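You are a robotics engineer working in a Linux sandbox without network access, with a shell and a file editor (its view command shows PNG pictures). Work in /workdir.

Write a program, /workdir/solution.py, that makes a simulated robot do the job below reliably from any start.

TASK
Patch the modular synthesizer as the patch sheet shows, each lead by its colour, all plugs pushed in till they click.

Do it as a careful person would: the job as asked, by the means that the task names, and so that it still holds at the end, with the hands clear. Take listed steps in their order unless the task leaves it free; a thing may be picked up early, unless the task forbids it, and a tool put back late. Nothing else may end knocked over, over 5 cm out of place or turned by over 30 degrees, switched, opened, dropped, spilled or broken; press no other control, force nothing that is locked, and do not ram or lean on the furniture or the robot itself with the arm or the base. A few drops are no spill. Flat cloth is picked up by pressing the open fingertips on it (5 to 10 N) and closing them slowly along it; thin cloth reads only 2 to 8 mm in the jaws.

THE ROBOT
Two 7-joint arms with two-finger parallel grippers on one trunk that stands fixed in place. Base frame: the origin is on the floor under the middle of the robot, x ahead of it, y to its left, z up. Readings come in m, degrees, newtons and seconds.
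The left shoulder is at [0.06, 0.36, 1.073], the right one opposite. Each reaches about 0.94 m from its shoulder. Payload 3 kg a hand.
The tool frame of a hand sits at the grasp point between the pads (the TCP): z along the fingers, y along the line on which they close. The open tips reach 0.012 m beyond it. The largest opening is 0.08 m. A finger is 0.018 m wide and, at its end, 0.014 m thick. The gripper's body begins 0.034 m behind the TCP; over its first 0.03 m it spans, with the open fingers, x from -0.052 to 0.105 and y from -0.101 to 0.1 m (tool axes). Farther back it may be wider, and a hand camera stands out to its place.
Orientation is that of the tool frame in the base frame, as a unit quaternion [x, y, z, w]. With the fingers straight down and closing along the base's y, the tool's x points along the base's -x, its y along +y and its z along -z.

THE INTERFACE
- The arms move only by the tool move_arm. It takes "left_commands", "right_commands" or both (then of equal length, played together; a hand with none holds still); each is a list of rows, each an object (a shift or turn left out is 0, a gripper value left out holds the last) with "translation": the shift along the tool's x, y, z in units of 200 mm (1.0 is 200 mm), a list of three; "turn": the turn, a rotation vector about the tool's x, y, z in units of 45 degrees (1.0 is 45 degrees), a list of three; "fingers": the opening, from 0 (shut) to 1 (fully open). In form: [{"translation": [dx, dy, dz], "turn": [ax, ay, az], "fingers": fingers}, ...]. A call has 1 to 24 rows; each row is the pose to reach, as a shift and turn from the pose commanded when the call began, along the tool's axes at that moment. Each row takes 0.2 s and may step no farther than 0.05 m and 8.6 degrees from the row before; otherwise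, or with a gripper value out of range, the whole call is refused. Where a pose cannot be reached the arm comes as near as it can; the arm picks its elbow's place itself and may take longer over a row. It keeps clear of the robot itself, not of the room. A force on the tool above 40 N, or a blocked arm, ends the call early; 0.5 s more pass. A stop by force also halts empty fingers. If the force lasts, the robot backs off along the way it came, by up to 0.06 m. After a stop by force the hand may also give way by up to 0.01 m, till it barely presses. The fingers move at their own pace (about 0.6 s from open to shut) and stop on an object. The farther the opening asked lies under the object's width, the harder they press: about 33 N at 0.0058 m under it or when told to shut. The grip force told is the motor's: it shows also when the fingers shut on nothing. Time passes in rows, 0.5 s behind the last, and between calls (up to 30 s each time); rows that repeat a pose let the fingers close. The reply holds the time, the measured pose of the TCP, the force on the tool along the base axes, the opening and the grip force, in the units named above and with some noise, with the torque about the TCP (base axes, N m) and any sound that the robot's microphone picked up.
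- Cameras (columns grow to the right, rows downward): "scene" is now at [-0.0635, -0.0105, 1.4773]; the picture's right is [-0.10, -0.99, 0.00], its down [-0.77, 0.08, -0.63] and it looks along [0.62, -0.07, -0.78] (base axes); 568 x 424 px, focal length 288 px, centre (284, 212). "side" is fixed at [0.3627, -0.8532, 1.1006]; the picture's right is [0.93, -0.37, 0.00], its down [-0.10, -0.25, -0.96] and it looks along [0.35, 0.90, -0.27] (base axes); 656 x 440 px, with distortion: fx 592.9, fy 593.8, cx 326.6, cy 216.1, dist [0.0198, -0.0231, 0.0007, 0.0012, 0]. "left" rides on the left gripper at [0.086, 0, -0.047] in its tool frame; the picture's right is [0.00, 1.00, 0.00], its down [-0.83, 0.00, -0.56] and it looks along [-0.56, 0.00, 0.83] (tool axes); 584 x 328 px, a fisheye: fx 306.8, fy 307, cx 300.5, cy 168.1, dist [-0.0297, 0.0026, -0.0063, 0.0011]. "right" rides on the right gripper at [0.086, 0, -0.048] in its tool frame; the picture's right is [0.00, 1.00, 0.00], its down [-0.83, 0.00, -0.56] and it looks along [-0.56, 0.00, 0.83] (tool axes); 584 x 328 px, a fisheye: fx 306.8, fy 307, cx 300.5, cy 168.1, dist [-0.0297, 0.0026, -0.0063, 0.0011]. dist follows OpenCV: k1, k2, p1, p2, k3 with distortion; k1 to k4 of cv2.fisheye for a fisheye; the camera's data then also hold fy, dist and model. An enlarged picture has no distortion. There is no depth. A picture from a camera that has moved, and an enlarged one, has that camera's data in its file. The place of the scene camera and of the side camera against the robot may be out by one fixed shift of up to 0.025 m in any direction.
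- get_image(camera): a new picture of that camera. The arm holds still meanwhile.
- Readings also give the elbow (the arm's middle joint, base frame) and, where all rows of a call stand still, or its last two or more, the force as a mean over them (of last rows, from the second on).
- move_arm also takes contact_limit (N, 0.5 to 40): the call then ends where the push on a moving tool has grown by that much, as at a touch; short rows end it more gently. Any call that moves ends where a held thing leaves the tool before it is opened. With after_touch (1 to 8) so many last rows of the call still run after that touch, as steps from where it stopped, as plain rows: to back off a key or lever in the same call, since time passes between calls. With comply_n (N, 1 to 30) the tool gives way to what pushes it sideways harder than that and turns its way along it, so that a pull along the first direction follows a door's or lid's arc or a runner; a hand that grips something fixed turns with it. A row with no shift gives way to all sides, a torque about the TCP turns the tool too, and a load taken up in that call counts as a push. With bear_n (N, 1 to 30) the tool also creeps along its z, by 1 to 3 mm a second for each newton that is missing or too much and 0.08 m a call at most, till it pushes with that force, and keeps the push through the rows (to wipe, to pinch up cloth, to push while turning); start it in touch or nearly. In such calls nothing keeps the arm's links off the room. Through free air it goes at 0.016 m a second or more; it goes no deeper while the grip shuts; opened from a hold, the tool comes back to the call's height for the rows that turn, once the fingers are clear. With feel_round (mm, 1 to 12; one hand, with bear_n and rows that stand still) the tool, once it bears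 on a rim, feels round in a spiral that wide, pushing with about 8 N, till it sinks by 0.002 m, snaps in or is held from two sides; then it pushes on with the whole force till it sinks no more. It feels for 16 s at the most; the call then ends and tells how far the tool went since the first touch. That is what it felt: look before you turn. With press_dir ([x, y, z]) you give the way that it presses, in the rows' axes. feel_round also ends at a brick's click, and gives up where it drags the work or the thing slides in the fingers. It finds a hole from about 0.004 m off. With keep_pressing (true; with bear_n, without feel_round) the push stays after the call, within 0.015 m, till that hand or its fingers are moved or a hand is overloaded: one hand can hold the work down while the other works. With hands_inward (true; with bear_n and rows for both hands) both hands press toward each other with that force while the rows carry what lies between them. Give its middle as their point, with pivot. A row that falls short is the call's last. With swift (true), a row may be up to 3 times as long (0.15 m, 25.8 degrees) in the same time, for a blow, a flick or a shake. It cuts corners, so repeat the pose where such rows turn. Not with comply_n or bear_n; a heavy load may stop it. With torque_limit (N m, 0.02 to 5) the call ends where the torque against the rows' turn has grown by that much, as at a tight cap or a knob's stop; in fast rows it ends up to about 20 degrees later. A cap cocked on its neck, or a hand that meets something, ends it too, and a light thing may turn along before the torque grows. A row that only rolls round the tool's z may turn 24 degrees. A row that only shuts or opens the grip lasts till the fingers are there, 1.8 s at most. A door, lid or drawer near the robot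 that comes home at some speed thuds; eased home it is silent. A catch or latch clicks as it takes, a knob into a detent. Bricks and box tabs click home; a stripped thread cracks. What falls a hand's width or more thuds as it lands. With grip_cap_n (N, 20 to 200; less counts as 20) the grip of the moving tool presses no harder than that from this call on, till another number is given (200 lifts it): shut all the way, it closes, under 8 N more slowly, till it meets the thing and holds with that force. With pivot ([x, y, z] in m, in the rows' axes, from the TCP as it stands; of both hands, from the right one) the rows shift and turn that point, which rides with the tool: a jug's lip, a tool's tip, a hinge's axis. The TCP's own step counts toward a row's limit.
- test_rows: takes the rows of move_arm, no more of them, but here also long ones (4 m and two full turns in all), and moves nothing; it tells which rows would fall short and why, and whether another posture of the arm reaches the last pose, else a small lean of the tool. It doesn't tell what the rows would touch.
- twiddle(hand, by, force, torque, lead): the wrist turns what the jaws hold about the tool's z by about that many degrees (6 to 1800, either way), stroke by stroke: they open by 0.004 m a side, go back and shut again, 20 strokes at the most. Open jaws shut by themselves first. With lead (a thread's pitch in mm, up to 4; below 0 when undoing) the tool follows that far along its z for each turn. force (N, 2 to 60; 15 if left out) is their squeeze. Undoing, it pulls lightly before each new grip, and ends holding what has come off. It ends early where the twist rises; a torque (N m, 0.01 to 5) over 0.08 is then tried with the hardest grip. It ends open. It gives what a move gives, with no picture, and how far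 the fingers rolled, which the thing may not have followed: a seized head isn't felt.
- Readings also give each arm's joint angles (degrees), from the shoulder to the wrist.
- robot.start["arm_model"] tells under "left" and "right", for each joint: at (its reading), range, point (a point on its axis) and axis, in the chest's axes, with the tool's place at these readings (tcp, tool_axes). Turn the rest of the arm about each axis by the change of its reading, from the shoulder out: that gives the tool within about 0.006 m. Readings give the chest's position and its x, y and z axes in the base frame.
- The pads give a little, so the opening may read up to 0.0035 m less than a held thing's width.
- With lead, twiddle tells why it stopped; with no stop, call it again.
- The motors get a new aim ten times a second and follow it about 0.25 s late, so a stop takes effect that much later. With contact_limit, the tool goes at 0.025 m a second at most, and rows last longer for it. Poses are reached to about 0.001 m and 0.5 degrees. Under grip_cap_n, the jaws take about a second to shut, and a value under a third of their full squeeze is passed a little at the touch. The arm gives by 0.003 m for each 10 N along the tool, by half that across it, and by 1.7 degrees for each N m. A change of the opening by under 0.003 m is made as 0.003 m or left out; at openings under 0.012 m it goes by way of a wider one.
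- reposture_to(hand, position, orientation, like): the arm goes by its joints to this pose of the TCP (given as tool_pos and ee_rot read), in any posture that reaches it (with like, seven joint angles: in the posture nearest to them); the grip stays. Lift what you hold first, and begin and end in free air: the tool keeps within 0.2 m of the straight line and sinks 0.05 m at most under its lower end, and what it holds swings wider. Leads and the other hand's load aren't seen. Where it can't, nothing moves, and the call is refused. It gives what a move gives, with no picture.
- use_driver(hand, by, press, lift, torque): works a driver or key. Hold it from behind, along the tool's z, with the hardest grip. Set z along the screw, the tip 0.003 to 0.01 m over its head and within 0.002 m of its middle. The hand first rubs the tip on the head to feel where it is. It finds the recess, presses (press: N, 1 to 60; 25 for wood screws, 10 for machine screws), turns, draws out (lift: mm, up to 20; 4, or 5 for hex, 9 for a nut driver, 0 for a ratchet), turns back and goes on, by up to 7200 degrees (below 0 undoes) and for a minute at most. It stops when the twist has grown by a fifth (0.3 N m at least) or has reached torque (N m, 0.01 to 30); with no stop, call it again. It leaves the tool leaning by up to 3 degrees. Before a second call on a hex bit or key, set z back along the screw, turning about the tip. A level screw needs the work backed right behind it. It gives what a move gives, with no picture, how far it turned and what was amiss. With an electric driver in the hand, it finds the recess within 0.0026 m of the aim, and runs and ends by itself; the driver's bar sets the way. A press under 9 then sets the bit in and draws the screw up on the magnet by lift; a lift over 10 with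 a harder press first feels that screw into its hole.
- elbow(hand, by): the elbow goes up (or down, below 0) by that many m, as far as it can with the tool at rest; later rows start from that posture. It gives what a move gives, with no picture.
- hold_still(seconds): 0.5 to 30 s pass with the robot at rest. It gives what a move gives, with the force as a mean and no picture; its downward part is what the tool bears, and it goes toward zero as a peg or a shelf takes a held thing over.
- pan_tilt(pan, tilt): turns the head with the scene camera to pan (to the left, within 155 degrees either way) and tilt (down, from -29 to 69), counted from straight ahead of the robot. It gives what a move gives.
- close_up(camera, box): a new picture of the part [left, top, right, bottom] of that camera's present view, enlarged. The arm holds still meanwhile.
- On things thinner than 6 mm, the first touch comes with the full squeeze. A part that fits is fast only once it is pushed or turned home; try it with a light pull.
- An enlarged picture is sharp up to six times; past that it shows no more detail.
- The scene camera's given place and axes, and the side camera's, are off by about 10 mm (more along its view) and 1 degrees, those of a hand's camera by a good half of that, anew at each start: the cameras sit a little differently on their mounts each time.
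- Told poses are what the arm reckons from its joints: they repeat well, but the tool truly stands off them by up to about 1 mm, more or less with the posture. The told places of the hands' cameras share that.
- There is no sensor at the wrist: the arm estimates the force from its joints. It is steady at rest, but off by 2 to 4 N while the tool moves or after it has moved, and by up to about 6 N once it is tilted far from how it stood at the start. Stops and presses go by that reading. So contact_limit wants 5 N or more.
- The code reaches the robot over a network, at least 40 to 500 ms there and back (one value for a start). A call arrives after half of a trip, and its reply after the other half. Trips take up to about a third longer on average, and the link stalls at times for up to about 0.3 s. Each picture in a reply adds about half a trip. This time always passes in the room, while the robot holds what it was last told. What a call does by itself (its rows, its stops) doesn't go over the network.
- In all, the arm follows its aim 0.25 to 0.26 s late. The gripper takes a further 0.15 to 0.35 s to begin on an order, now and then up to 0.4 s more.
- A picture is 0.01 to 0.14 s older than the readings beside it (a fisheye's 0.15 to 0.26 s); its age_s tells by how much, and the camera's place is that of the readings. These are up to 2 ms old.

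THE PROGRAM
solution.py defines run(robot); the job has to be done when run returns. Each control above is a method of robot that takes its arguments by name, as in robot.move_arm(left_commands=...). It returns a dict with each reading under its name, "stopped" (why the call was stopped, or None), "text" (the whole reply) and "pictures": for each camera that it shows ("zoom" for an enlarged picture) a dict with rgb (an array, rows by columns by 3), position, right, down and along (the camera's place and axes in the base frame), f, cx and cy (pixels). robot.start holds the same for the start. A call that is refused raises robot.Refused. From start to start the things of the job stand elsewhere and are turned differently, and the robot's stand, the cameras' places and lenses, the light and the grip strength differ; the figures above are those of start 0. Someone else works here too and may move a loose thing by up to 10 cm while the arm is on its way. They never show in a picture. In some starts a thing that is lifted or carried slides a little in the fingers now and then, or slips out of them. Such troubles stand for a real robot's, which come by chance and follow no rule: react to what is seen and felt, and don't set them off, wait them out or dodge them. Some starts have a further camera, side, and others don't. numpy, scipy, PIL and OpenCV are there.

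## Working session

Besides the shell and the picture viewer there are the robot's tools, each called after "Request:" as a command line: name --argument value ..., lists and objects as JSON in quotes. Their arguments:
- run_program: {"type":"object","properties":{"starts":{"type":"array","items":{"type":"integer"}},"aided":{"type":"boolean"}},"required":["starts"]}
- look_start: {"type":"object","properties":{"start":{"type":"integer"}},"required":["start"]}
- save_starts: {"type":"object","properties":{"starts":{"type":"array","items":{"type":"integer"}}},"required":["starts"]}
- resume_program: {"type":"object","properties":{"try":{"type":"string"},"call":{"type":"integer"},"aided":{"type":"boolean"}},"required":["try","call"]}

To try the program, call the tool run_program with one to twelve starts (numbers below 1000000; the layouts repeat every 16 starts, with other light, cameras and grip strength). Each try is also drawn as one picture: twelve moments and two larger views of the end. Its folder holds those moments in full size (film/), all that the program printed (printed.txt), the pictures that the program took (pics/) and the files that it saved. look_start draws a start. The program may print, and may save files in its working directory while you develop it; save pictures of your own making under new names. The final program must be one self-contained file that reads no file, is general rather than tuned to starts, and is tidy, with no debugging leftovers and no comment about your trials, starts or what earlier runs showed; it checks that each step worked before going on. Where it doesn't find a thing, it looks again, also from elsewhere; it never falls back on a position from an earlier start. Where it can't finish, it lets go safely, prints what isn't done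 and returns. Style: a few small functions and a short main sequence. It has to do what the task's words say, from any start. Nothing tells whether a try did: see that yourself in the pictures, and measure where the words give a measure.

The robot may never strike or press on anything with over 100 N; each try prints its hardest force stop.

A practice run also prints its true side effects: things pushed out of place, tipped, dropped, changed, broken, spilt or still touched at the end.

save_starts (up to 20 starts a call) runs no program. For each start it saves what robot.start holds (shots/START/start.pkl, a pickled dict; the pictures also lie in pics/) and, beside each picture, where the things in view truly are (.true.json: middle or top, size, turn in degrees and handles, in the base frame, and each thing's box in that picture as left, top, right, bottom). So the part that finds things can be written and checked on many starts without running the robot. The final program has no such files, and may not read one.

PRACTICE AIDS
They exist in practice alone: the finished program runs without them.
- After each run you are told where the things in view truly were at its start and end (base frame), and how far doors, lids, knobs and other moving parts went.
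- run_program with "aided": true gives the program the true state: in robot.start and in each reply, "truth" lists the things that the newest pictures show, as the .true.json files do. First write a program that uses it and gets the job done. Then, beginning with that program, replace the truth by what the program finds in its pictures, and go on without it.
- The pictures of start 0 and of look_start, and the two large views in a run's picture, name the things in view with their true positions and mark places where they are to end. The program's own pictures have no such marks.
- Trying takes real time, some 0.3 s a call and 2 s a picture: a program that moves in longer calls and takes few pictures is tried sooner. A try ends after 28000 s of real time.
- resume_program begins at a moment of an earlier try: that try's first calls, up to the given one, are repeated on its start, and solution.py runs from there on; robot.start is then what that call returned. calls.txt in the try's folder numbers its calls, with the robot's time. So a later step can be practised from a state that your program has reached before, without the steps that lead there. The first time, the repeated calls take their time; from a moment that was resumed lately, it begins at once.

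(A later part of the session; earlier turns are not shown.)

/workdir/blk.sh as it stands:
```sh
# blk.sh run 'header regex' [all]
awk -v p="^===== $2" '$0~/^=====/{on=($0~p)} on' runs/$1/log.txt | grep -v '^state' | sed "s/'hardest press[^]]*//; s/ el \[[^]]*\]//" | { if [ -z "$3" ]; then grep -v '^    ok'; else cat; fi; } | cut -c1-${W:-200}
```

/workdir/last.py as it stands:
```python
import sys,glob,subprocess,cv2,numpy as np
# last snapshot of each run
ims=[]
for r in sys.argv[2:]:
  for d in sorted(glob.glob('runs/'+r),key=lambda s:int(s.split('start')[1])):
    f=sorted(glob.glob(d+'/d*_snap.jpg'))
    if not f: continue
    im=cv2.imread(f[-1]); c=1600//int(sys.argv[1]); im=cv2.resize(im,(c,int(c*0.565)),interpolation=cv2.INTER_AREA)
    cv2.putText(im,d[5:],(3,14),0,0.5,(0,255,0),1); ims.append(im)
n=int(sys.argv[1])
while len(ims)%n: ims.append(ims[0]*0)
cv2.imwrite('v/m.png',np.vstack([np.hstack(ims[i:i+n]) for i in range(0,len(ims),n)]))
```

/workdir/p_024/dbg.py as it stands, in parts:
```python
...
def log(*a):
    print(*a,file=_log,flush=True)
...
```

```bash
cd /workdir; cat tr.sh; sh tr.sh '024_*' | cut -c1-220 | head -120
```

```text
# troubles and oddities only
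for r in "$@"; do for d in runs/$r; do echo "## ${d#runs/}"; python3 - $d/log.txt <<'PY'
import sys,re
L=open(sys.argv[1]).read().split('\n'); blocks=[]
for l in L:
    if l.startswith('====='): blocks.append([l])
    elif blocks: blocks[-1].append(l)
for b in blocks:
    n=lambda k:sum(l.startswith(k) for l in b)
    tr=[l for l in b if l.startswith('TROUBLE')]; bad=[l for l in b if l.startswith('    BAD')]
    sc=[l.split()[1] for l in b if l.startswith('scene') and 'trouble' in l]
    gaps=[l.split()[1] for l in b if l.startswith('gap')]
    jk=[l for l in b if l.startswith('jack') and 'False' in l]
    gr=[l.split()[1] for l in b if l.startswith('grasp')]
    if tr or bad or n('poke')>5 or n('push')>2 or n('search')>1 or jk or n('note') or (gaps and float(gaps[-1])>0.6):
        print(b[0][6:],'| s',n('search'),'g',*gr,'poke',n('poke'),'gap',*gaps,'bad',len(bad),'hidden'*len(jk),*[l[5:].replace('np.float64','') for l in b if l.startswith('note')],*[t[8:].upper() for t in tr],*sc)
PY
done; done
## 024_start32
blue FILTER CV 0 1252.5 | s 1 g 4.1 3.6 poke 3 gap 1.8 1.8 0.3 bad 0 hidden
## 024_start33
red FILTER IN 0 120.7 | s 1 g 9.4 3.6 poke 4 gap 5.4 4.6 -0.6 bad 0 
green ENV GATE 0 864.6 | s 1 g 2.2 3.6 poke 2 gap 6.7 2.7 -0.8 bad 0 
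## 024_start34
pink VCA OUT 0 709.3 | s 1 g 18.1 10.8 poke 2 gap 4.8 -0.3 bad 0 hidden
purple ENV OUT 0 920.3 | s 1 g 4.3 2.8 poke 2 gap 4.1 -0.8 bad 0 hidden
green ENV GATE 0 1022.5 | s 1 g 7.4 9.1 poke 6 gap 3.0 2.5 2.3 -0.1 bad 0  sweep (0, 1) -37.5
blue FILTER CV 0 1390.8 | s 1 g 1.5 2.0 poke 8 gap 1.9 2.0 2.3 1.2 1.7 1.8 1.9 1.4 1.1 -0.9 bad 0  sweep (0, 1) 0.0 sweep (1, 0) -30 sweep (0, -1) 30
review all 0 0 | s 0 g poke 0 gap bad 0  unseen {'ENV OUT'}
## 024_start35
## 024_start36
red FILTER IN 0 124.8 | s 1 g 8.5 6.3 poke 2 gap 0.8 bad 0 
yellow KEYS PITCH 0 455.4 | s 1 g 6.5 4.7 poke 2 gap -0.0 bad 0 hidden
green KEYS GATE 0 952.1 | s 1 g 3.3 2.6 poke 11 gap 2.0 2.3 2.4 3.6 2.1 1.8 2.6 3.3 3.4 2.8 2.5 1.9 bad 0 hiddenhiddenhidden sweep (0, 1) 0.0 sweep (-1, 0) 30 sweep (0, -1) -30 tracked 0.0002 [4, 0] 0.05 THE PLUG DID NOT
green KEYS GATE 0 1226.4 | s 1 g 8.8 10.4 poke 0 gap bad 1  tracked 0.0005 [4, 0] 0.09 THE FINGERS LANDED ON SOMETHING 102
green KEYS GATE 0 1290.6 | s 1 g 8.8 10.6 poke 10 gap 2.1 2.1 2.8 3.3 1.9 3.0 3.3 2.2 2.5 1.5 1.9 2.6 bad 0 hiddenhiddenhidden sweep (0, 1) 0.0 sweep (-1, 0) 30 sweep (0, -1) -30 tracked 0.0002 [5, 0] 0.03 THE PLUG DID N
green KEYS GATE 0 1556.5 | s 1 g 4.8 4.2 poke 4 gap 6.2 2.9 1.8 1.0 1.4 -1.1 bad 0  sweep (0, 1) 0.0
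## 024_start37
review all 0 0 | s 0 g poke 0 gap bad 0  unseen {'VCO RAMP'}
## 024_start38
review all 0 0 | s 0 g poke 0 gap bad 0  unseen {'KEYS PITCH'}
## 024_start39
yellow KEYS PITCH 0 430.2 | s 1 g 1.8 1.3 poke 0 gap bad 0  tracked 0.0009 [6, 6] 1.15 THE PLUG IS NOT IN THE FINGERS 35
## 024_start40
pink VCA OUT 0 606.9 | s 1 g 12.0 7.3 poke 5 gap 4.6 2.2 2.4 4.1 -0.9 bad 0 hiddenhidden sweep (0, 1) 0.0
purple ENV OUT 0 818.4 | s 1 g 6.4 4.9 poke 9 gap 4.4 2.1 2.2 2.0 2.0 2.3 2.6 1.6 2.0 2.3 2.3 2.6 bad 0  sweep (0, 1) 0.0 sweep (1, 0) -30 sweep (0, -1) 30 tracked 0.0004 [5, 3] 0.36 THE PLUG DID NOT GO IN 90
purple ENV OUT 0 1098.5 | s 1 g 10.3 10.3 poke 12 gap 1.9 1.5 1.7 2.1 2.1 2.0 2.4 1.8 2.0 2.4 2.2 1.9 bad 0  sweep (0, 1) 0.0 sweep (1, 0) -30 sweep (0, -1) 30 tracked 0.0003 [5, 3] 0.27 THE PLUG DID NOT GO IN 120
purple ENV OUT 0 1387.7 | s 1 g 11.7 8.2 poke 13 gap 2.2 2.1 2.2 2.5 2.4 2.3 4.0 1.9 1.8 2.1 2.3 2.2 bad 0  sweep (0, 1) 0.0 sweep (1, 0) -30 sweep (0, -1) 30 tracked 0.0005 [5, 3] 0.27 THE PLUG DID NOT GO IN 151
purple ENV OUT 0 1672.8 | s 1 g 11.9 9.5 poke 8 gap 4.0 2.1 1.8 2.1 2.2 1.9 3.9 2.1 2.3 3.8 2.2 1.9 bad 0  sweep (0, 1) 0.0 sweep (1, 0) -30 sweep (0, -1) 30 tracked 0.0005 [5, 3] 0.29 THE PLUG DID NOT GO IN 179
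purple ENV OUT 0 1943.8 | s 1 g 39.9 16.3 poke 9 gap 2.0 1.8 1.7 2.5 2.4 2.2 2.3 2.5 2.4 2.3 2.3 2.1 bad 0 hiddenhidden sweep (0, 1) 0.0 sweep (1, 0) -30 sweep (0, -1) 30 tracked 0.0006 [5, 3] 0.14 THE PLUG DID NOT GO IN
purple ENV OUT 0 2580.2 | s 1 g 43.2 20.2 poke 9 gap 4.2 2.2 1.8 5.9 5.4 3.9 6.1 5.7 4.8 5.3 2.3 0.0 bad 0 hiddenhidden sweep (0, 1) 0.0 sweep (1, 0) -30 sweep (0, -1) 30
## 024_start41
orange FILTER OUT 0 261.6 | s 1 g 17.2 10.5 poke 2 gap -0.5 bad 0  unreachable
blue LFO TRIANGLE 0 969.9 | s 4 g 6.2 5.7 1.7 poke 0 gap bad 0  the plug does not lie where it was seen the plug does not lie where it was seen the plug does not lie where it was seen tracked 0.0004 [4, 1] 0.53 NO LOOSE 
blue LFO TRIANGLE 1 1061.1 | s 4 g 6.2 5.7 1.7 poke 0 gap bad 0  the plug does not lie where it was seen the plug does not lie where it was seen the plug does not lie where it was seen tracked 0.0001 [4, 1] 0.12 NO LOOSE
blue LFO TRIANGLE 1 1152.5 | s 2 g 6.2 5.7 13.2 poke 0 gap bad 0  the plug does not lie where it was seen tracked 0.0003 [4, 1] 0.24 THE PLUG IS NOT IN THE FINGERS 98
## 024_start42
blue FILTER CV 0 1182.4 | s 1 g 0.5 0.8 poke 5 gap 4.7 1.9 2.0 -0.4 bad 0  sweep (0, 1) 0.0
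## 024_start43
review all 0 0 | s 0 g poke 0 gap bad 0  unseen {'MAIN IN'}
```

```bash
cd /workdir; sh blk.sh 024_start32 'blue FILTER CV' | grep -v "^ *ok" | cut -c1-260 | tail -40; grep -E "^inspect" runs/024_start32/log.txt | tail -12
```

```text
===== blue FILTER CV 0 1252.5
search blue [(1.07, [0.096, -0.166, -0.048], -155), (0.74, [0.095, -0.179, -0.048], -165)]
grasp 4.1 left [0.6377 0.0797 0.7549] [ 25. -15.   0.]
show 85 pick 0.776 [ 0.094 -0.168 -0.048] -154.1878 [-0.046  0.269  0.962]
show 86 pick 0.874 [ 0.094 -0.168 -0.048] -149.4798 [-0.408  0.242  0.88 ]
grasp 3.6 left [0.6329 0.0811 0.7576] [31.  0.  0.]
short by 0.0005427079858784101
far False
show 87 held 0.792 [13.4 -1.3 11.6] 66.0 [26.2 -1.4 17.3] 0.0105 [0.171 0.108]
show 88 held 0.771 [ 9.9 -1.1 19.3] 23.5 [15.4 -1.  32.1] 0.0105 [-0.011 -0.016]
jack FILTER CV False 0 [0. 0. 0.]
show 89 held 0.637 [ 9.3 -1.2 18.5] 23.2 [14.8 -1.6 31.4] 0.0102 [0. 0.]
poke 0 0 [0.1738 1.1897 0.7498] [-1.1  2.1  8.3]
show 90 held 0.532 [ 9.1 -1.1 18.3] 23.1 [14.7 -1.1 31.2] 0.0102 [0. 0.]
poke 0 -1.5 [ 0.0281 -1.0731 -3.5186] [1.8 0.  2.4]
poke 0 -1.5 [ 0.1277 -1.082  -7.5186] [1.5 0.  1.1]
push False [ -0.0179  -0.1992 -12.2196] [-2.2  2.9 16.7]
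show 91 held 0.317 [ 8.9 -0.9 18.5] 23.2 [14.4 -1.  31.4] 0.0102 [0. 0.]
gap 1.8 [0.3 1.2 3.3]
push False [ -0.2081  -0.0817 -12.5196] [-0.4  1.4 15.9]
show 92 held 0.338 [ 9.1 -1.  18.2] 23.1 [14.6 -1.1 31.1] 0.0105 [0. 0.]
gap 1.8 [ 0.2 -0.4  2.6]
push True [ -0.3256  -0.2719 -14.3196] [ 0.  -0.5 16.4]
show 93 held 0.503 [ 8.9 -2.3 17.3] 23.2 [14.4 -2.6 30.1] 0.0184 [0. 0.]
gap 0.3 [0.2 0.3 0.3]
scene 94 snap
inspect 95 LFO TRIANGLE 0 {'VCO PITCH': np.float64(0.0), 'LFO TRIANGLE': np.float64(-0.4)}
inspect 96 VCO RAMP 0 {'VCO RAMP': np.float64(-0.2), 'KEYS PITCH': None, 'KEYS GATE': np.float64(-0.6)}
inspect 97 KEYS PITCH 0 {'FILTER IN': None, 'KEYS PITCH': None, 'KEYS GATE': np.float64(-0.2), 'FILTER CV': None}
inspect 98 FILTER IN 0 {'FILTER IN': None, 'FILTER OUT': np.float64(0.4), 'FILTER CV': None}
inspect 99 FILTER CV 0 {'FILTER IN': None, 'FILTER OUT': np.float64(0.8), 'FILTER CV': None}
inspect 100 ENV OUT 0 {'VCA IN': None, 'ENV OUT': None, 'VCA CV': np.float64(0.4), 'ENV GATE': np.float64(0.6)}
inspect 101 VCA IN 0 {'VCA IN': None, 'VCA OUT': np.float64(0.6), 'MAIN IN': np.float64(0.8), 'VCA CV': np.float64(0.4)}
inspect 102 KEYS PITCH 35 {'VCO RAMP': np.float64(0.2), 'FILTER IN': None, 'FILTER OUT': np.float64(-0.2), 'KEYS PITCH': None, 'KEYS GATE': np.float64(-0.2), 'FILTER CV': np.float64(3.0)}
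inspect 103 FILTER IN 35 {'FILTER IN': None, 'FILTER OUT': np.float64(0.2), 'KEYS PITCH': None, 'FILTER CV': np.float64(3.2)}
inspect 104 FILTER CV 35 {'VCO RAMP': None, 'FILTER IN': None, 'FILTER OUT': np.float64(0.4), 'KEYS PITCH': None, 'KEYS GATE': np.float64(0.4), 'FILTER CV': np.float64(3.4)}
inspect 105 ENV OUT 35 {'FILTER OUT': np.float64(-0.6), 'VCA IN': np.float64(0.2), 'ENV OUT': np.float64(-0.6), 'VCA CV': np.float64(0.4), 'ENV GATE': np.float64(-0.2)}
inspect 106 KEYS PITCH -35 {'FILTER IN': np.float64(-0.4), 'FILTER OUT': None, 'KEYS PITCH': np.float64(-0.6), 'KEYS GATE': np.float64(-0.4), 'FILTER CV': np.float64(1.6)}
```

```bash
cd /workdir; cat dm.py hv.py | head -60; ls runs/024_start40 | head -5; sh blk.sh 024_start40 'purple ENV OUT' | grep -v "^ *ok" | cut -c1-160 | head -60
```

```text
import sys, glob, cv2, numpy as np, os
# usage: dm.py run cols cell pattern...   (montage of files in a run folder)
run, cols, cell = sys.argv[1], int(sys.argv[2]), int(sys.argv[3])
files=[]
for p in sys.argv[4:]:
    files+=sorted(glob.glob(f'runs/{run}/{p}'))
ims=[]
for f in files:
    im=cv2.imread(f); s=cell/max(im.shape[:2]); im=cv2.resize(im,None,fx=s,fy=s,interpolation=cv2.INTER_AREA if s<1 else cv2.INTER_CUBIC)
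    cv2.putText(im,'/'.join(f.split('/')[1:]).replace('pics/','').replace('_start','s')[:-4],(3,14),0,0.45,(0,0,0),3); cv2.putText(im,'/'.join(f.split('/')[1:]).replace('pics/','').replace('_start','s')[:-4],(3,14),0,0.45,(255,255,255),1)
    ims.append(im)
rows=[]
for i in range(0,len(ims),cols):
    r=ims[i:i+cols]; h=max(x.shape[0] for x in r)
    row=np.zeros((h,cell*cols,3),np.uint8)
    for j,x in enumerate(r): row[:x.shape[0],j*cell:j*cell+x.shape[1]]=x[:,:cell]
    rows.append(row)
cv2.imwrite('v/m.png',np.vstack(rows)); print(len(ims))
# hv.py cols run header-regex [run regex ...] : the sight_jack zooms of the matching attempts
import sys,re,glob,cv2,numpy as np
ims=[]; cols=int(sys.argv[1]); W=1600//cols
for rp,pat in zip(sys.argv[2::2],sys.argv[3::2]):
  for d in sorted(glob.glob('runs/'+rp)):
    r=d[5:]
    L=open(f'runs/{r}/log.txt').read().split('\n'); C=[l.split() for l in open(f'runs/{r}/calls.txt')]
    P=[x for x in sorted(glob.glob(f'runs/{r}/pics/*.png'),key=lambda s:int(s.split('/')[-1].split('_')[0])) if '/000_' not in x]
    on=False
    for i,l in enumerate(L):
        if l.startswith('====='): name=' '.join(l.split()[1:-2]); on=bool(re.match('===== '+pat.lstrip('^'),l)); k0=0
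        m=re.search(r' t=([\d.]+)',l)
        if m: t=float(m.group(1))
        if l.startswith('jack') and on:
            k0+=1
            if pat.startswith('^') and k0>1: continue
            c=next(c for c in C if float(c[1])>t+0.01 and c[3]=='close_up')
            k=[x for x in C if x[3] in ('close_up','get_image')].index(c)
            j=next((k for k in range(i+1,len(L)) if L[k].startswith(('=====','jack'))),len(L)); g=[x.split()[1] for x in L[i:j] if x.startswith('gap')]
            im=cv2.resize(cv2.imread(P[k]),(W,W),interpolation=cv2.INTER_AREA)[::-1,::-1]
            im=np.ascontiguousarray(np.uint8(255*(im/255)**0.7))
            for col,th in (((0,0,0),3),((0,255,0),1)): cv2.putText(im,f'{r[9:]} {name} {" ".join(g)}',(2,12),0,0.4,col,th)
            ims.append(im)
while len(ims)%cols: ims.append(ims[0]*0)
cv2.imwrite('v/m.png',np.vstack([np.hstack(ims[i:i+cols]) for i in range(0,len(ims),cols)])); print(len(ims))
calls.txt
d001_pick.jpg
d002_pick.jpg
d003_held2.jpg
d004_held2.jpg
===== purple ENV OUT 0 818.4
search purple [(1.13, [0.198, -0.171, -0.048], 170), (0.71, [0.195, -0.183, -0.048], 170), (0.65, [0.22, -0.066, -0.048], -10), (0.62, [0.206, -0.114, -0.048], 
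grasp 6.4 left [0.6391 0.0858 0.7533] [-10.  -2.   0.]
show 63 pick 0.782 [ 0.198 -0.169 -0.05 ] 157.7 [-0.303  0.248  0.92 ]
show 64 pick 0.784 [ 0.197 -0.17  -0.048] 158.3 [-0.367  0.93  -0.012]
grasp 4.9 left [0.6385 0.0842 0.7571] [-22.   0.   0.]
short by -0.00048762368847155013
far False
show 65 held 0.727 [13.8  0.1 11.2] 68.9 [26.9  0.2 16.2] 0.0104 [-0.837  0.226]
show 66 held 0.808 [ 9.2 -0.2 19.2] 24.8 [15.  -0.2 31.9] 0.0104 [-0.625  0.794]
jack ENV OUT True 2 [ 0.3608 -0.6065 -0.0752]
show 67 held 0.94 [ 8.7 -0.6 18.9] 25.0 [14.6 -0.7 31.6] 0.0104 [0. 0.]
poke 0 0 [-0.0186  0.7716 -3.3294] [-0.2  3.6  3.3]
poke 0 0 [ 0.081   0.9547 -5.6292] [-2.   3.9  6.7]
push False [ -0.1994  -0.3004 -10.5309] [-3.1  4.6 17.6]
show 68 held 0.701 [ 8.7 -0.5 18.6] 25.0 [14.6 -0.6 31.2] 0.0104 [0. 0.]
gap 4.4 [-1.   2.8  3.6]
push False [ -0.2994  -0.3006 -12.5309] [ 1.2  3.  18. ]
show 69 held 0.59 [ 8.7 -0.7 18.5] 25.0 [14.6 -0.9 31.2] 0.0104 [0. 0.]
gap 2.1 [0.4 1.9 3.7]
push False [ -0.0994  -0.3002 -12.7309] [-1.   1.1 19.7]
show 70 held 0.633 [ 8.4 -1.1 18.4] 25.0 [14.3 -1.3 31.1] 0.0104 [0. 0.]
gap 2.2 [ 0.8 -1.4  3.3]
jack ENV OUT True 2 [ 0.4786 -0.8239 -0.0558]
note sweep (0, 1) 0.0
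show 71 held 0.932 [ 8.5 -1.1 18.5] 23.9 [14.2 -1.3 31.3] 0.0105 [0. 0.]
scene 72 swept
show 73 held 0.784 [ 8.8 -0.9 18.5] 22.9 [14.2 -1.1 31.4] 0.0104 [0. 0.]
poke 0 0 [-0.0354  0.61   -3.8041] [-1.4  2.   3.6]
poke 0 0 [ 0.165   0.4779 -5.6059] [-1.9  2.9  7.8]
push False [ -0.2992  -0.4006 -12.2019] [ 1.4  1.9 16.2]
show 74 held 0.51 [ 8.5 -0.7 18.4] 22.9 [14.  -0.8 31.3] 0.0104 [0. 0.]
gap 2.0 [0.6 1.3 4.6]
push False [  0.0004  -0.2    -12.2019] [-0.9  3.  16.3]
show 75 held 0.521 [ 8.8 -0.2 18.6] 22.9 [14.2 -0.2 31.5] 0.0104 [0. 0.]
gap 2.0 [-0.1  1.5  1.5]
push False [ -0.0988  -0.6002 -12.9019] [-2.2  4.8 20.8]
show 76 held 0.49 [ 8.4 -0.4 18. ] 22.9 [13.8 -0.4 30.9] 0.0104 [0. 0.]
gap 2.3 [-0.7  2.7  3.9]
jack ENV OUT True 2 [ 0.342  -0.3553  0.0023]
note sweep (1, 0) -30
show 77 held 0.876 [ 7.9 -0.4 17.9] 21.4 [13.1 -0.4 31. ] 0.0104 [0. 0.]
scene 78 swept
show 79 held 0.874 [ 8.3 -0.4 18.2] 21.4 [13.4 -0.4 31.2] 0.0104 [0. 0.]
poke 0 0 [-0.3238  0.4145 -0.7041] [-3.9  1.9  6.9]
show 80 held 0.907 [ 8.  -0.3 18. ] 20.3 [12.8 -0.3 31.1] 0.0104 [0. 0.]
poke 0 -1.5 [-0.1842 -0.4004 -3.0025] [-1.8  2.2  3.7]
poke 0 -1.5 [-0.2531 -0.6852 -7.3021] [-2.4  2.7  4.9]
push False [ -0.0996  -0.2002 -11.399 ] [-2.9  2.2 16.5]
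show 81 held 0.487 [ 8.2 -0.4 18.1] 20.4 [13.1 -0.5 31.2] 0.0104 [0. 0.]
gap 2.6 [-0.5  1.6  3.9]
push False [  0.2006  -0.2996 -11.599 ] [-4.7  1.6 18.3]
show 82 held 0.527 [ 8.4 -0.4 19. ] 20.3 [13.2 -0.4 32.1] 0.0104 [0. 0.]
gap 1.6 [-0.6  0.7  3.3]
push False [ -0.5994  -0.3012 -12.499 ] [-5.9  2.3 22. ]
show 83 held 0.493 [ 7.8 -0.8 18. ] 20.4 [12.7 -1.  31.2] 0.0104 [0. 0.]
gap 2.0 [-0.3 -1.3  3. ]
jack ENV OUT True 2 [ 0.3533 -0.5723  0.0598]
note sweep (0, -1) 30
show 84 held 0.935 [ 8.  -0.7 17.3] 19.3 [12.7 -0.9 30.5] 0.0105 [0. 0.]
```

```bash
cd /workdir; python3 hv.py 4 024_start40 '^purple ENV OUT' 024_start36 '^green KEYS GATE' 024_start32 'blue FILTER CV' 024_start34 '^blue FILTER CV' 024_start34 '^green ENV GATE' 024_start42 '^blue FILTER CV' 024_start40 '^pink VCA OUT' 024_start34 '^pink VCA OUT'
```

```text
16
```

View /workdir/v/m.png

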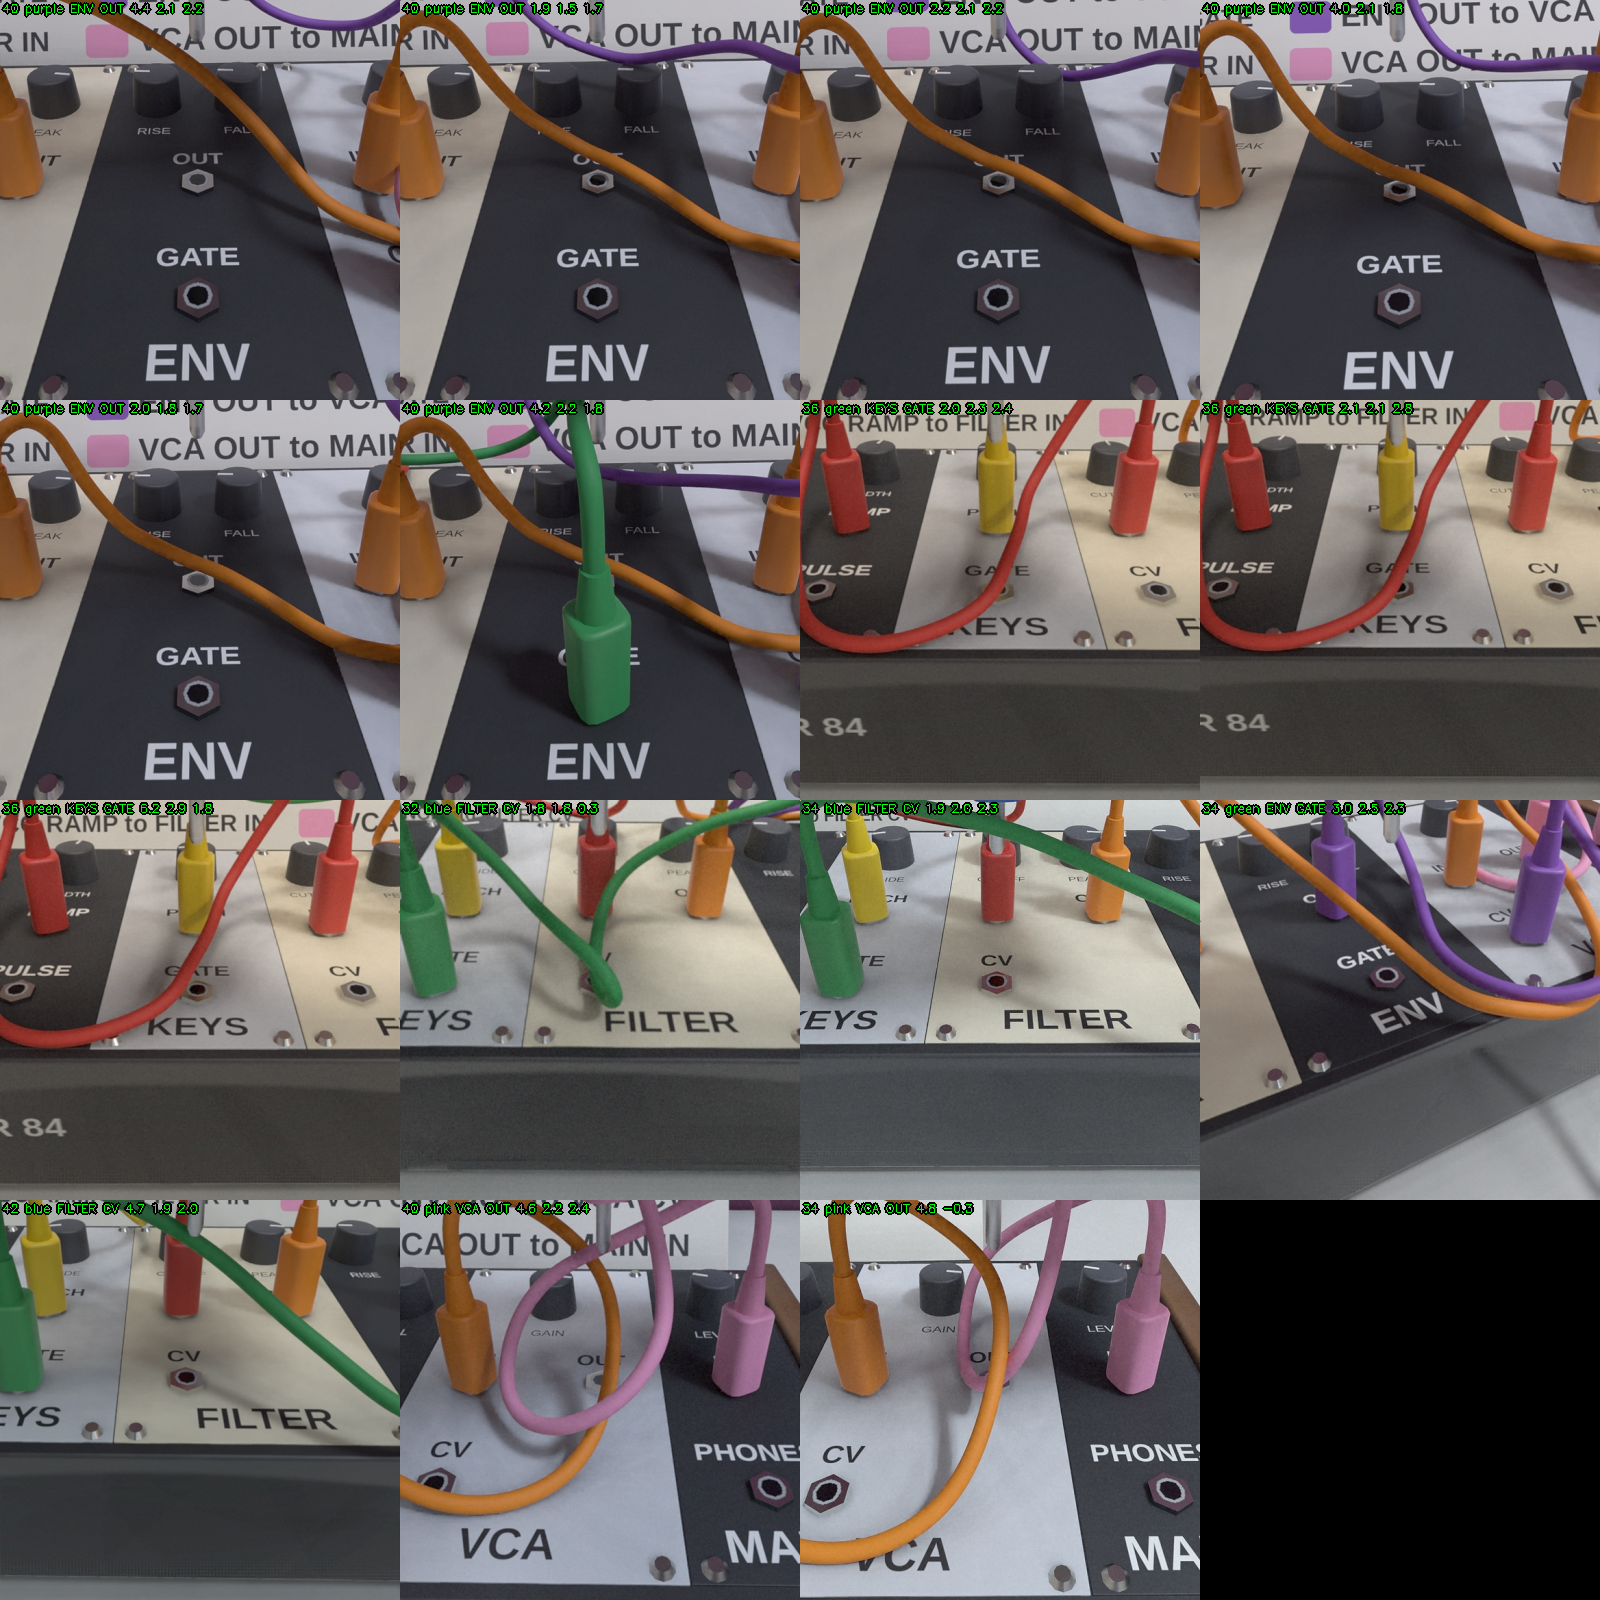

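```bash
cd /workdir; cat > rv.py <<'E'
import sys,glob,re,numpy as np
allv=[]
for d in sorted(glob.glob('runs/'+sys.argv[1])):
    L=open(d+'/log.txt').read().split('\n')
    idx=[i for i,l in enumerate(L) if l.startswith('===== review all')]
    if not idx: continue
    H={}
    for l in L[idx[-1]:]:
        if l.startswith('inspect'):
            for k,v in eval(l[l.index('{'):].replace('np.float64','').replace('inf','99')).items():
                H.setdefault(k,[])
                if v is not None: H[k].append(v)
    n=sum(l.startswith('inspect') for l in L[idx[-1]:])
    allv+=[x for v in H.values() for x in v]
    print(d[5:],n,'views',{k:v for k,v in H.items() if not v or max(v)>1.1},'single',sum(len(v)==1 for v in H.values()))
print(len(allv),np.percentile(allv,[0,1,10,50,90,97,99,100]))
E
python3 rv.py '024_*'; python3 rv.py '020_*' | cut -c1-250
```

```text
024_start32 12 views {'FILTER CV': [3.0, 3.2, 3.4, 1.6]} single 8
024_start33 9 views {} single 8
024_start34 8 views {'ENV OUT': []} single 7
024_start35 7 views {} single 8
024_start36 8 views {} single 9
024_start37 10 views {'VCO RAMP': []} single 6
024_start38 11 views {'KEYS PITCH': [], 'FILTER CV': [1.4, 0.4, -0.2, -0.4]} single 6
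024_start39 8 views {'ENV OUT': [1.8], 'MAIN IN': [0.2, 1.2]} single 7
024_start40 8 views {} single 8
024_start41 7 views {} single 8
024_start42 8 views {} single 7
024_start43 11 views {'MAIN IN': []} single 7
293 [-1.4   -1.2   -0.8   -0.2    0.6    1.     1.896  3.4  ]
020_start16 8 views {} single 9
020_start17 8 views {'LFO TRIANGLE': [1.6], 'KEYS PITCH': [1.2], 'FILTER IN': [99], 'KEYS GATE': [1.6, 1.2], 'FILTER CV': [99], 'FILTER OUT': [1.2, 0.8, 1.6], 'VCA OUT': [0.8, 1.6, 1.6], 'VCA IN': [1.6], 'VCA CV': [1.2, 2.4, 2.0], 'ENV GATE': [1.2], 
020_start18 6 views {'ENV OUT': [1.2, -0.4]} single 6
020_start19 8 views {} single 8
020_start20 8 views {} single 8
020_start21 8 views {} single 8
020_start22 10 views {'FILTER IN': [2.0, 2.8, -0.8]} single 5
020_start24 9 views {'VCO PITCH': [1.2], 'LFO TRIANGLE': [1.2], 'MAIN IN': [1.2, 0.0, 0.4]} single 8
020_start25 8 views {'ENV OUT': [2.8, -1.2]} single 5
020_start28 7 views {} single 7
020_start29 10 views {} single 7
020_start30 8 views {'ENV OUT': [1.6, -0.4], 'VCA OUT': [1.6, 0.0]} single 5
287 [-2.4   -2.056 -1.2   -0.4    0.8    1.6    2.8   99.   ]
```

```bash
cd /workdir; python3 last.py 3 '024_*'
```

```text
(no output)
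```

View /workdir/v/m.png

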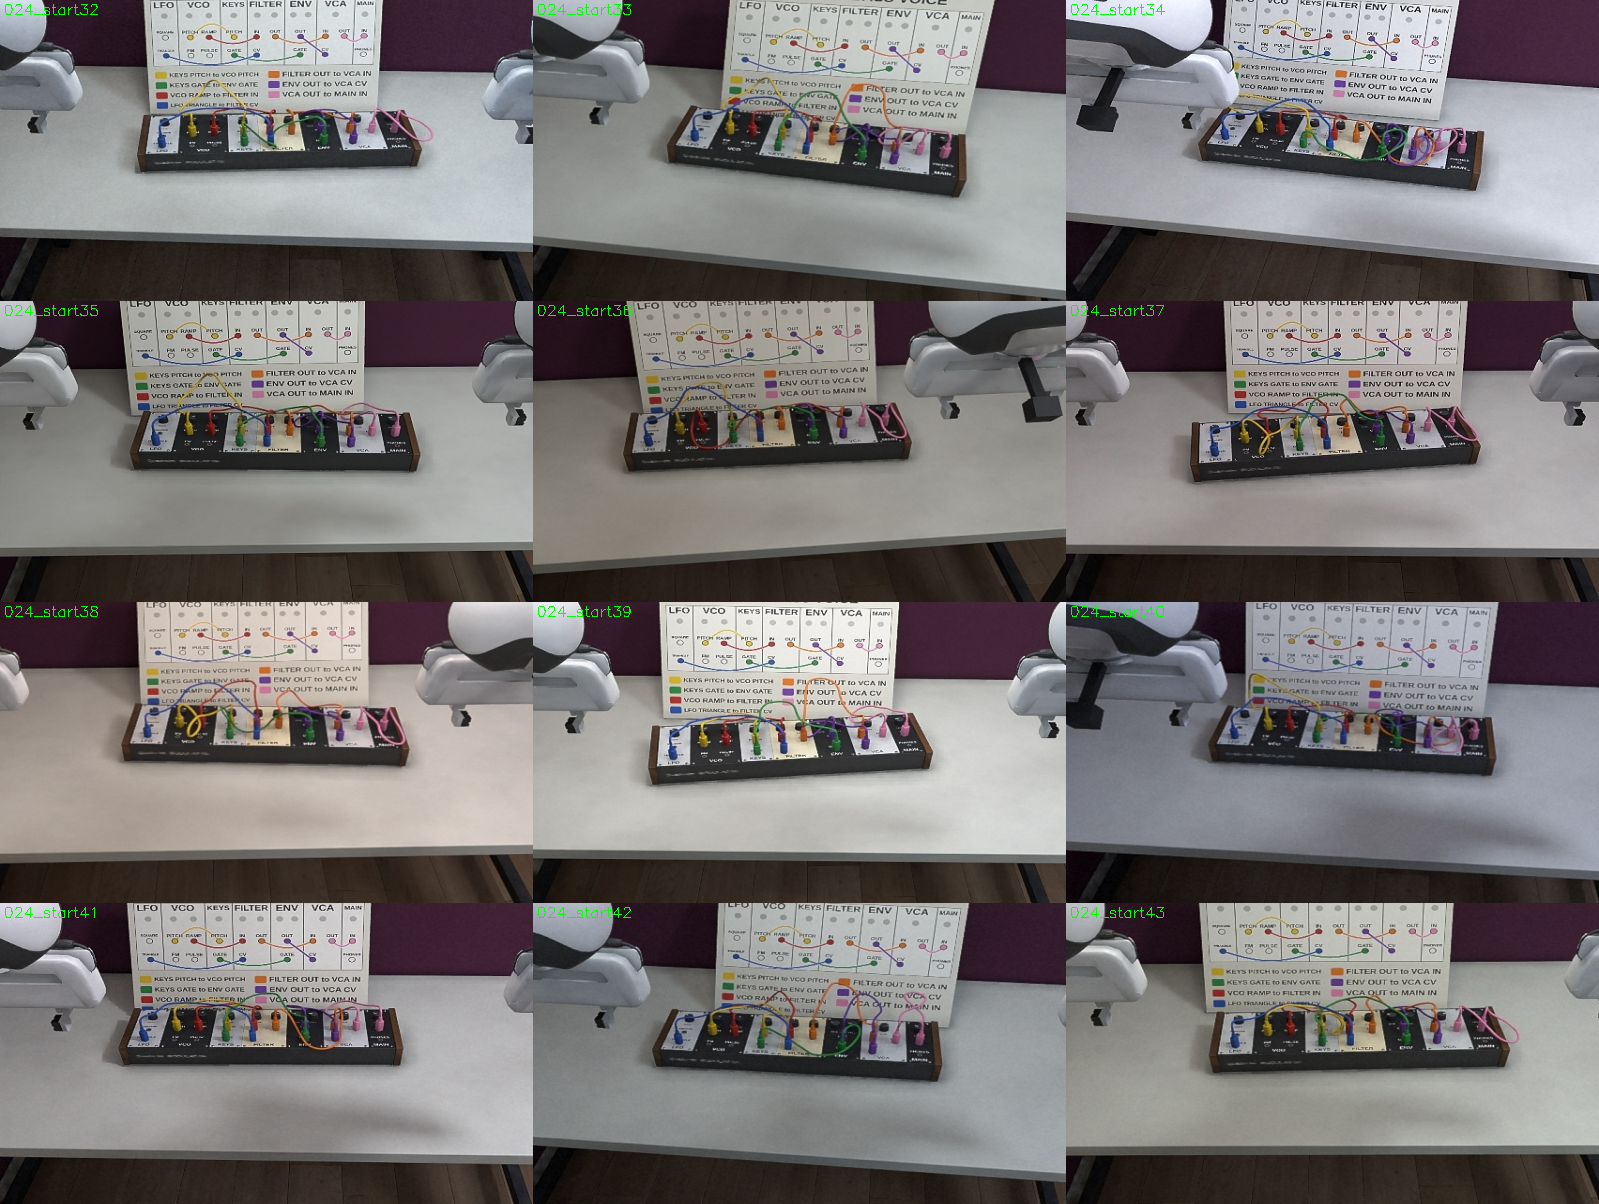

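```bash
cd /workdir; sh blk.sh 024_start32 'blue FILTER CV' | grep -A9 "^gap 1.8 \[ 0.2" | cut -c1-330 | tail -6;  sh blk.sh 024_start32 'blue FILTER CV' | tail -7 | cut -c1-300; echo; grep -ho "heard[^']*" runs/024_*/log.txt | sort | uniq -c | sort -rn | head; echo; sh blk.sh 024_start41 'blue LFO TRIANGLE' | grep -v "^ *ok" | cut -c1-200 | head -14;  sh blk.sh 024_start39 'yellow KEYS PITCH' | head -30 | cut -c1-200 | grep -v "^ *ok" 
```

```text
gap 1.8 [ 0.2 -0.4  2.6]
push True [ -0.3256  -0.2719 -14.3196] [ 0.  -0.5 16.4]
show 93 held 0.503 [ 8.9 -2.3 17.3] 23.2 [14.4 -2.6 30.1] 0.0184 [0. 0.]
gap 0.3 [0.2 0.3 0.3]
scene 94 snap
push False [ -0.2081  -0.0817 -12.5196] [-0.4  1.4 15.9]
show 92 held 0.338 [ 9.1 -1.  18.2] 23.1 [14.6 -1.1 31.1] 0.0105 [0. 0.]
gap 1.8 [ 0.2 -0.4  2.6]
push True [ -0.3256  -0.2719 -14.3196] [ 0.  -0.5 16.4]
show 93 held 0.503 [ 8.9 -2.3 17.3] 23.2 [14.4 -2.6 30.1] 0.0184 [0. 0.]
gap 0.3 [0.2 0.3 0.3]
scene 94 snap

    172 heard: snap
      4 heard: pop

===== blue LFO TRIANGLE 0 969.9
search blue [(0.91, [-0.023, -0.148, -0.048], -119), (0.88, [-0.076, -0.135, -0.048], 81), (0.82, [-0.006, -0.151, -0.048], 91), (0.79, [-0.009, -0.143, -0.048], -89)]
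grasp 6.2 left [0.6488 0.2926 0.7565] [61. -2.  9.]
show 76 pick 0.343 [-0.019 -0.147 -0.049] -113.727 [0.059 0.271 0.961]
show 77 pick 0.311 [-0.021 -0.145 -0.053] -110.1909 [-0.055  0.308  0.95 ]
note the plug does not lie where it was seen
search blue [(0.86, [-0.01, -0.152, -0.048], -119), (0.85, [-0.075, -0.137, -0.048], 91), (0.81, [-0.066, -0.12, -0.048], 61), (0.77, [0.02, -0.151, -0.048], 61)]
grasp 5.7 left [0.6442 0.2794 0.7565] [61. -2.  9.]
show 78 pick 0.289 [ 0.022 -0.152 -0.047] -99.9769 [0.02  0.542 0.84 ]
show 79 pick 0.231 [ 0.028 -0.155 -0.047] -101.988 [-0.062  0.975 -0.215]
note the plug does not lie where it was seen
search blue []
search blue [(0.96, [0.073, -0.175, -0.048], -119), (0.91, [-0.025, -0.146, -0.048], -119), (0.88, [-0.08, -0.134, -0.048], 81), (0.81, [-0.003, -0.148, -0.048], 81)]
grasp 1.7 left [0.6237 0.1957 0.7533] [61. -2.  0.]
===== yellow KEYS PITCH 0 430.2
search yellow [(1.15, [0.152, -0.192, -0.048], -172), (0.74, [0.15, -0.204, -0.048], -172), (0.59, [0.153, -0.071, -0.048], 8), (0.59, [0.147, -0.133, -0.048], 18)]
grasp 1.8 left [0.5834 0.0445 0.755 ] [  8. -15.   0.]
show 33 pick 0.681 [ 0.15  -0.194 -0.039] -170.7303 [0.054 0.84  0.54 ]
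show 34 pick 0.677 [ 0.151 -0.193 -0.046] -165.8203 [-0.342  0.764  0.548]
grasp 1.3 left [0.5799 0.0462 0.7593] [14.  0.  0.]
short by -0.00029291863773173166
TROUBLE the plug is not in the fingers
scene 35 trouble
note tracked 0.0009 [6, 6] 1.15
inspect 36 VCO PITCH 0 {'VCO PITCH': np.float64(-0.2)}
inspect 37 KEYS PITCH 0 {'KEYS PITCH': inf}
===== yellow KEYS PITCH 0 495.9
search yellow [(1.13, [0.146, -0.168, -0.048], 178), (0.68, [0.145, -0.18, -0.048], 178), (0.62, [0.163, -0.066, -0.048], -2), (0.61, [0.152, -0.109, -0.048], 8)]
grasp 3.1 left [0.6069 0.0508 0.7558] [ -2. -15.   0.]
show 38 pick 0.701 [ 0.147 -0.167 -0.05 ] -178.5328 [-0.088  0.805  0.587]
show 39 pick 0.749 [ 0.147 -0.167 -0.049] -174.8831 [-0.355  0.865  0.356]
grasp 1.7 left [0.6048 0.0516 0.7565] [5. 0. 0.]
short by 0.002167160145960967
far False
show 40 held 0.832 [12.7 -0.6 13.1] 69.9 [25.8 -0.3 17.9] 0.0104 [-0.432  0.148]
show 41 held 0.795 [10.2 -0.4 20.3] 24.7 [16.  -0.2 33. ] 0.0106 [ 0.248 -0.337]
jack KEYS PITCH True 2 [ 0.6961 -0.3381 -0.102 ]
show 42 held 0.905 [ 9.5 -0.5 20. ] 24.6 [15.3 -0.4 32.7] 0.0106 [0. 0.]
poke 0 0 [ 0.604   1.8861 -2.0799] [-1.2  0.5  4.4]
poke 0 0 [ 0.2075  1.9387 -5.7799] [-2.5  1.1  6.7]
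push False [-0.086   0.1123 -9.2798] [-1.3  1.8 18.7]
show 43 held 0.908 [ 9.2 -0.4 19.6] 24.7 [15.  -0.3 32.4] 0.0103 [0. 0.]
gap 5.2 [ 0.7 -0.5  2. ]
push True [ -0.3834   0.1518 -15.0798] [ 0.3  1.9 14. ]
```

```bash
cd /workdir; grep -n "heard: pop" runs/024_*/log.txt | cut -c1-260; grep -n -A8 "^push True \[ -0.3256" runs/024_start32/log.txt | cut -c1-260; python3 dm.py 024_start41 3 520 'd076*' 'd077*' 'd078*' 'd079*' 'd08[0-2]*' 'd09[5-8]*'
```

```text
runs/024_start34/log.txt:761:    ok  left t=1498.8 at [0.7507, 0.1524, 0.848] F [-1.1, -0.3, -0.3] w 0.0104 q [20, 40, -4, 103, -12, 15, 26] el [0.31, 0.27, 1.26] ['heard: pop'] [-3.0, 23.0, 0.0]
runs/024_start40/log.txt:405:    ok  right t=698.7 at [0.7989, -0.0579, 0.8486] F [1.7, -0.3, -3.0] w 0.0111 q [27, 52, -5, 80, -13, 26, 35] el [0.33, -0.23, 1.2] ['heard: pop'] [-0.0, 24.0, 0.0]
runs/024_start40/log.txt:669:    ok  left t=1031.4 at [0.7989, 0.0273, 0.8427] F [-0.2, 1.8, 1.6] w 0.0104 q [30, 61, -5, 60, -15, 50, 66] el [0.34, 0.21, 1.16] ['heard: pop'] [30.0, 19.0, 0.0]
runs/024_start40/log.txt:834:    ok  left t=1277.6 at [0.7978, 0.0261, 0.8428] F [1.3, 1.5, 0.3] w 0.0112 q [13, 57, 15, 72, -17, 34, 2] el [0.36, 0.27, 1.18] ['heard: pop'] [-30.0, 19.0, 0.0]
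726:push True [ -0.3256  -0.2719 -14.3196] [ 0.  -0.5 16.4]
727-    ok  left t=1350.9 at [0.7611, 0.0078, 0.8146] F [1.2, -2.7, 1.5] w 0.0102 q [33, 54, -7, 81, -16, 26, 48] el [0.32, 0.2, 1.19]  [5.0, 23.0, 0.0]
728-    ok  left t=1352.3 at [0.7612, 0.0088, 0.8137] F [0.2, 0.3, 0.3] w 0.0184 q [33, 54, -8, 81, -16, 27, 48] el [0.32, 0.2, 1.19]  grip
729-show 93 held 0.503 [ 8.9 -2.3 17.3] 23.2 [14.4 -2.6 30.1] 0.0184 [0. 0.]
730-gap 0.3 [0.2 0.3 0.3]
731-    ok  left t=1358.6 at [0.7214, 0.005, 0.9236] F [1.2, 0.1, -0.4] w 0.0184 q [36, 37, -8, 94, -17, 32, 48] el [0.27, 0.22, 1.28]  [5.0, 23.0, 0.0]
732-    ok  left t=1359.9 at [0.721, 0.0048, 1.001] F [0.4, -0.5, -0.3] w 0.0184 q [36, 31, -7, 92, -15, 39, 46] el [0.25, 0.23, 1.3]  [5.0, 23.0, 0.0]
733-scene 94 snap
734-===== review all 0 0
11
```

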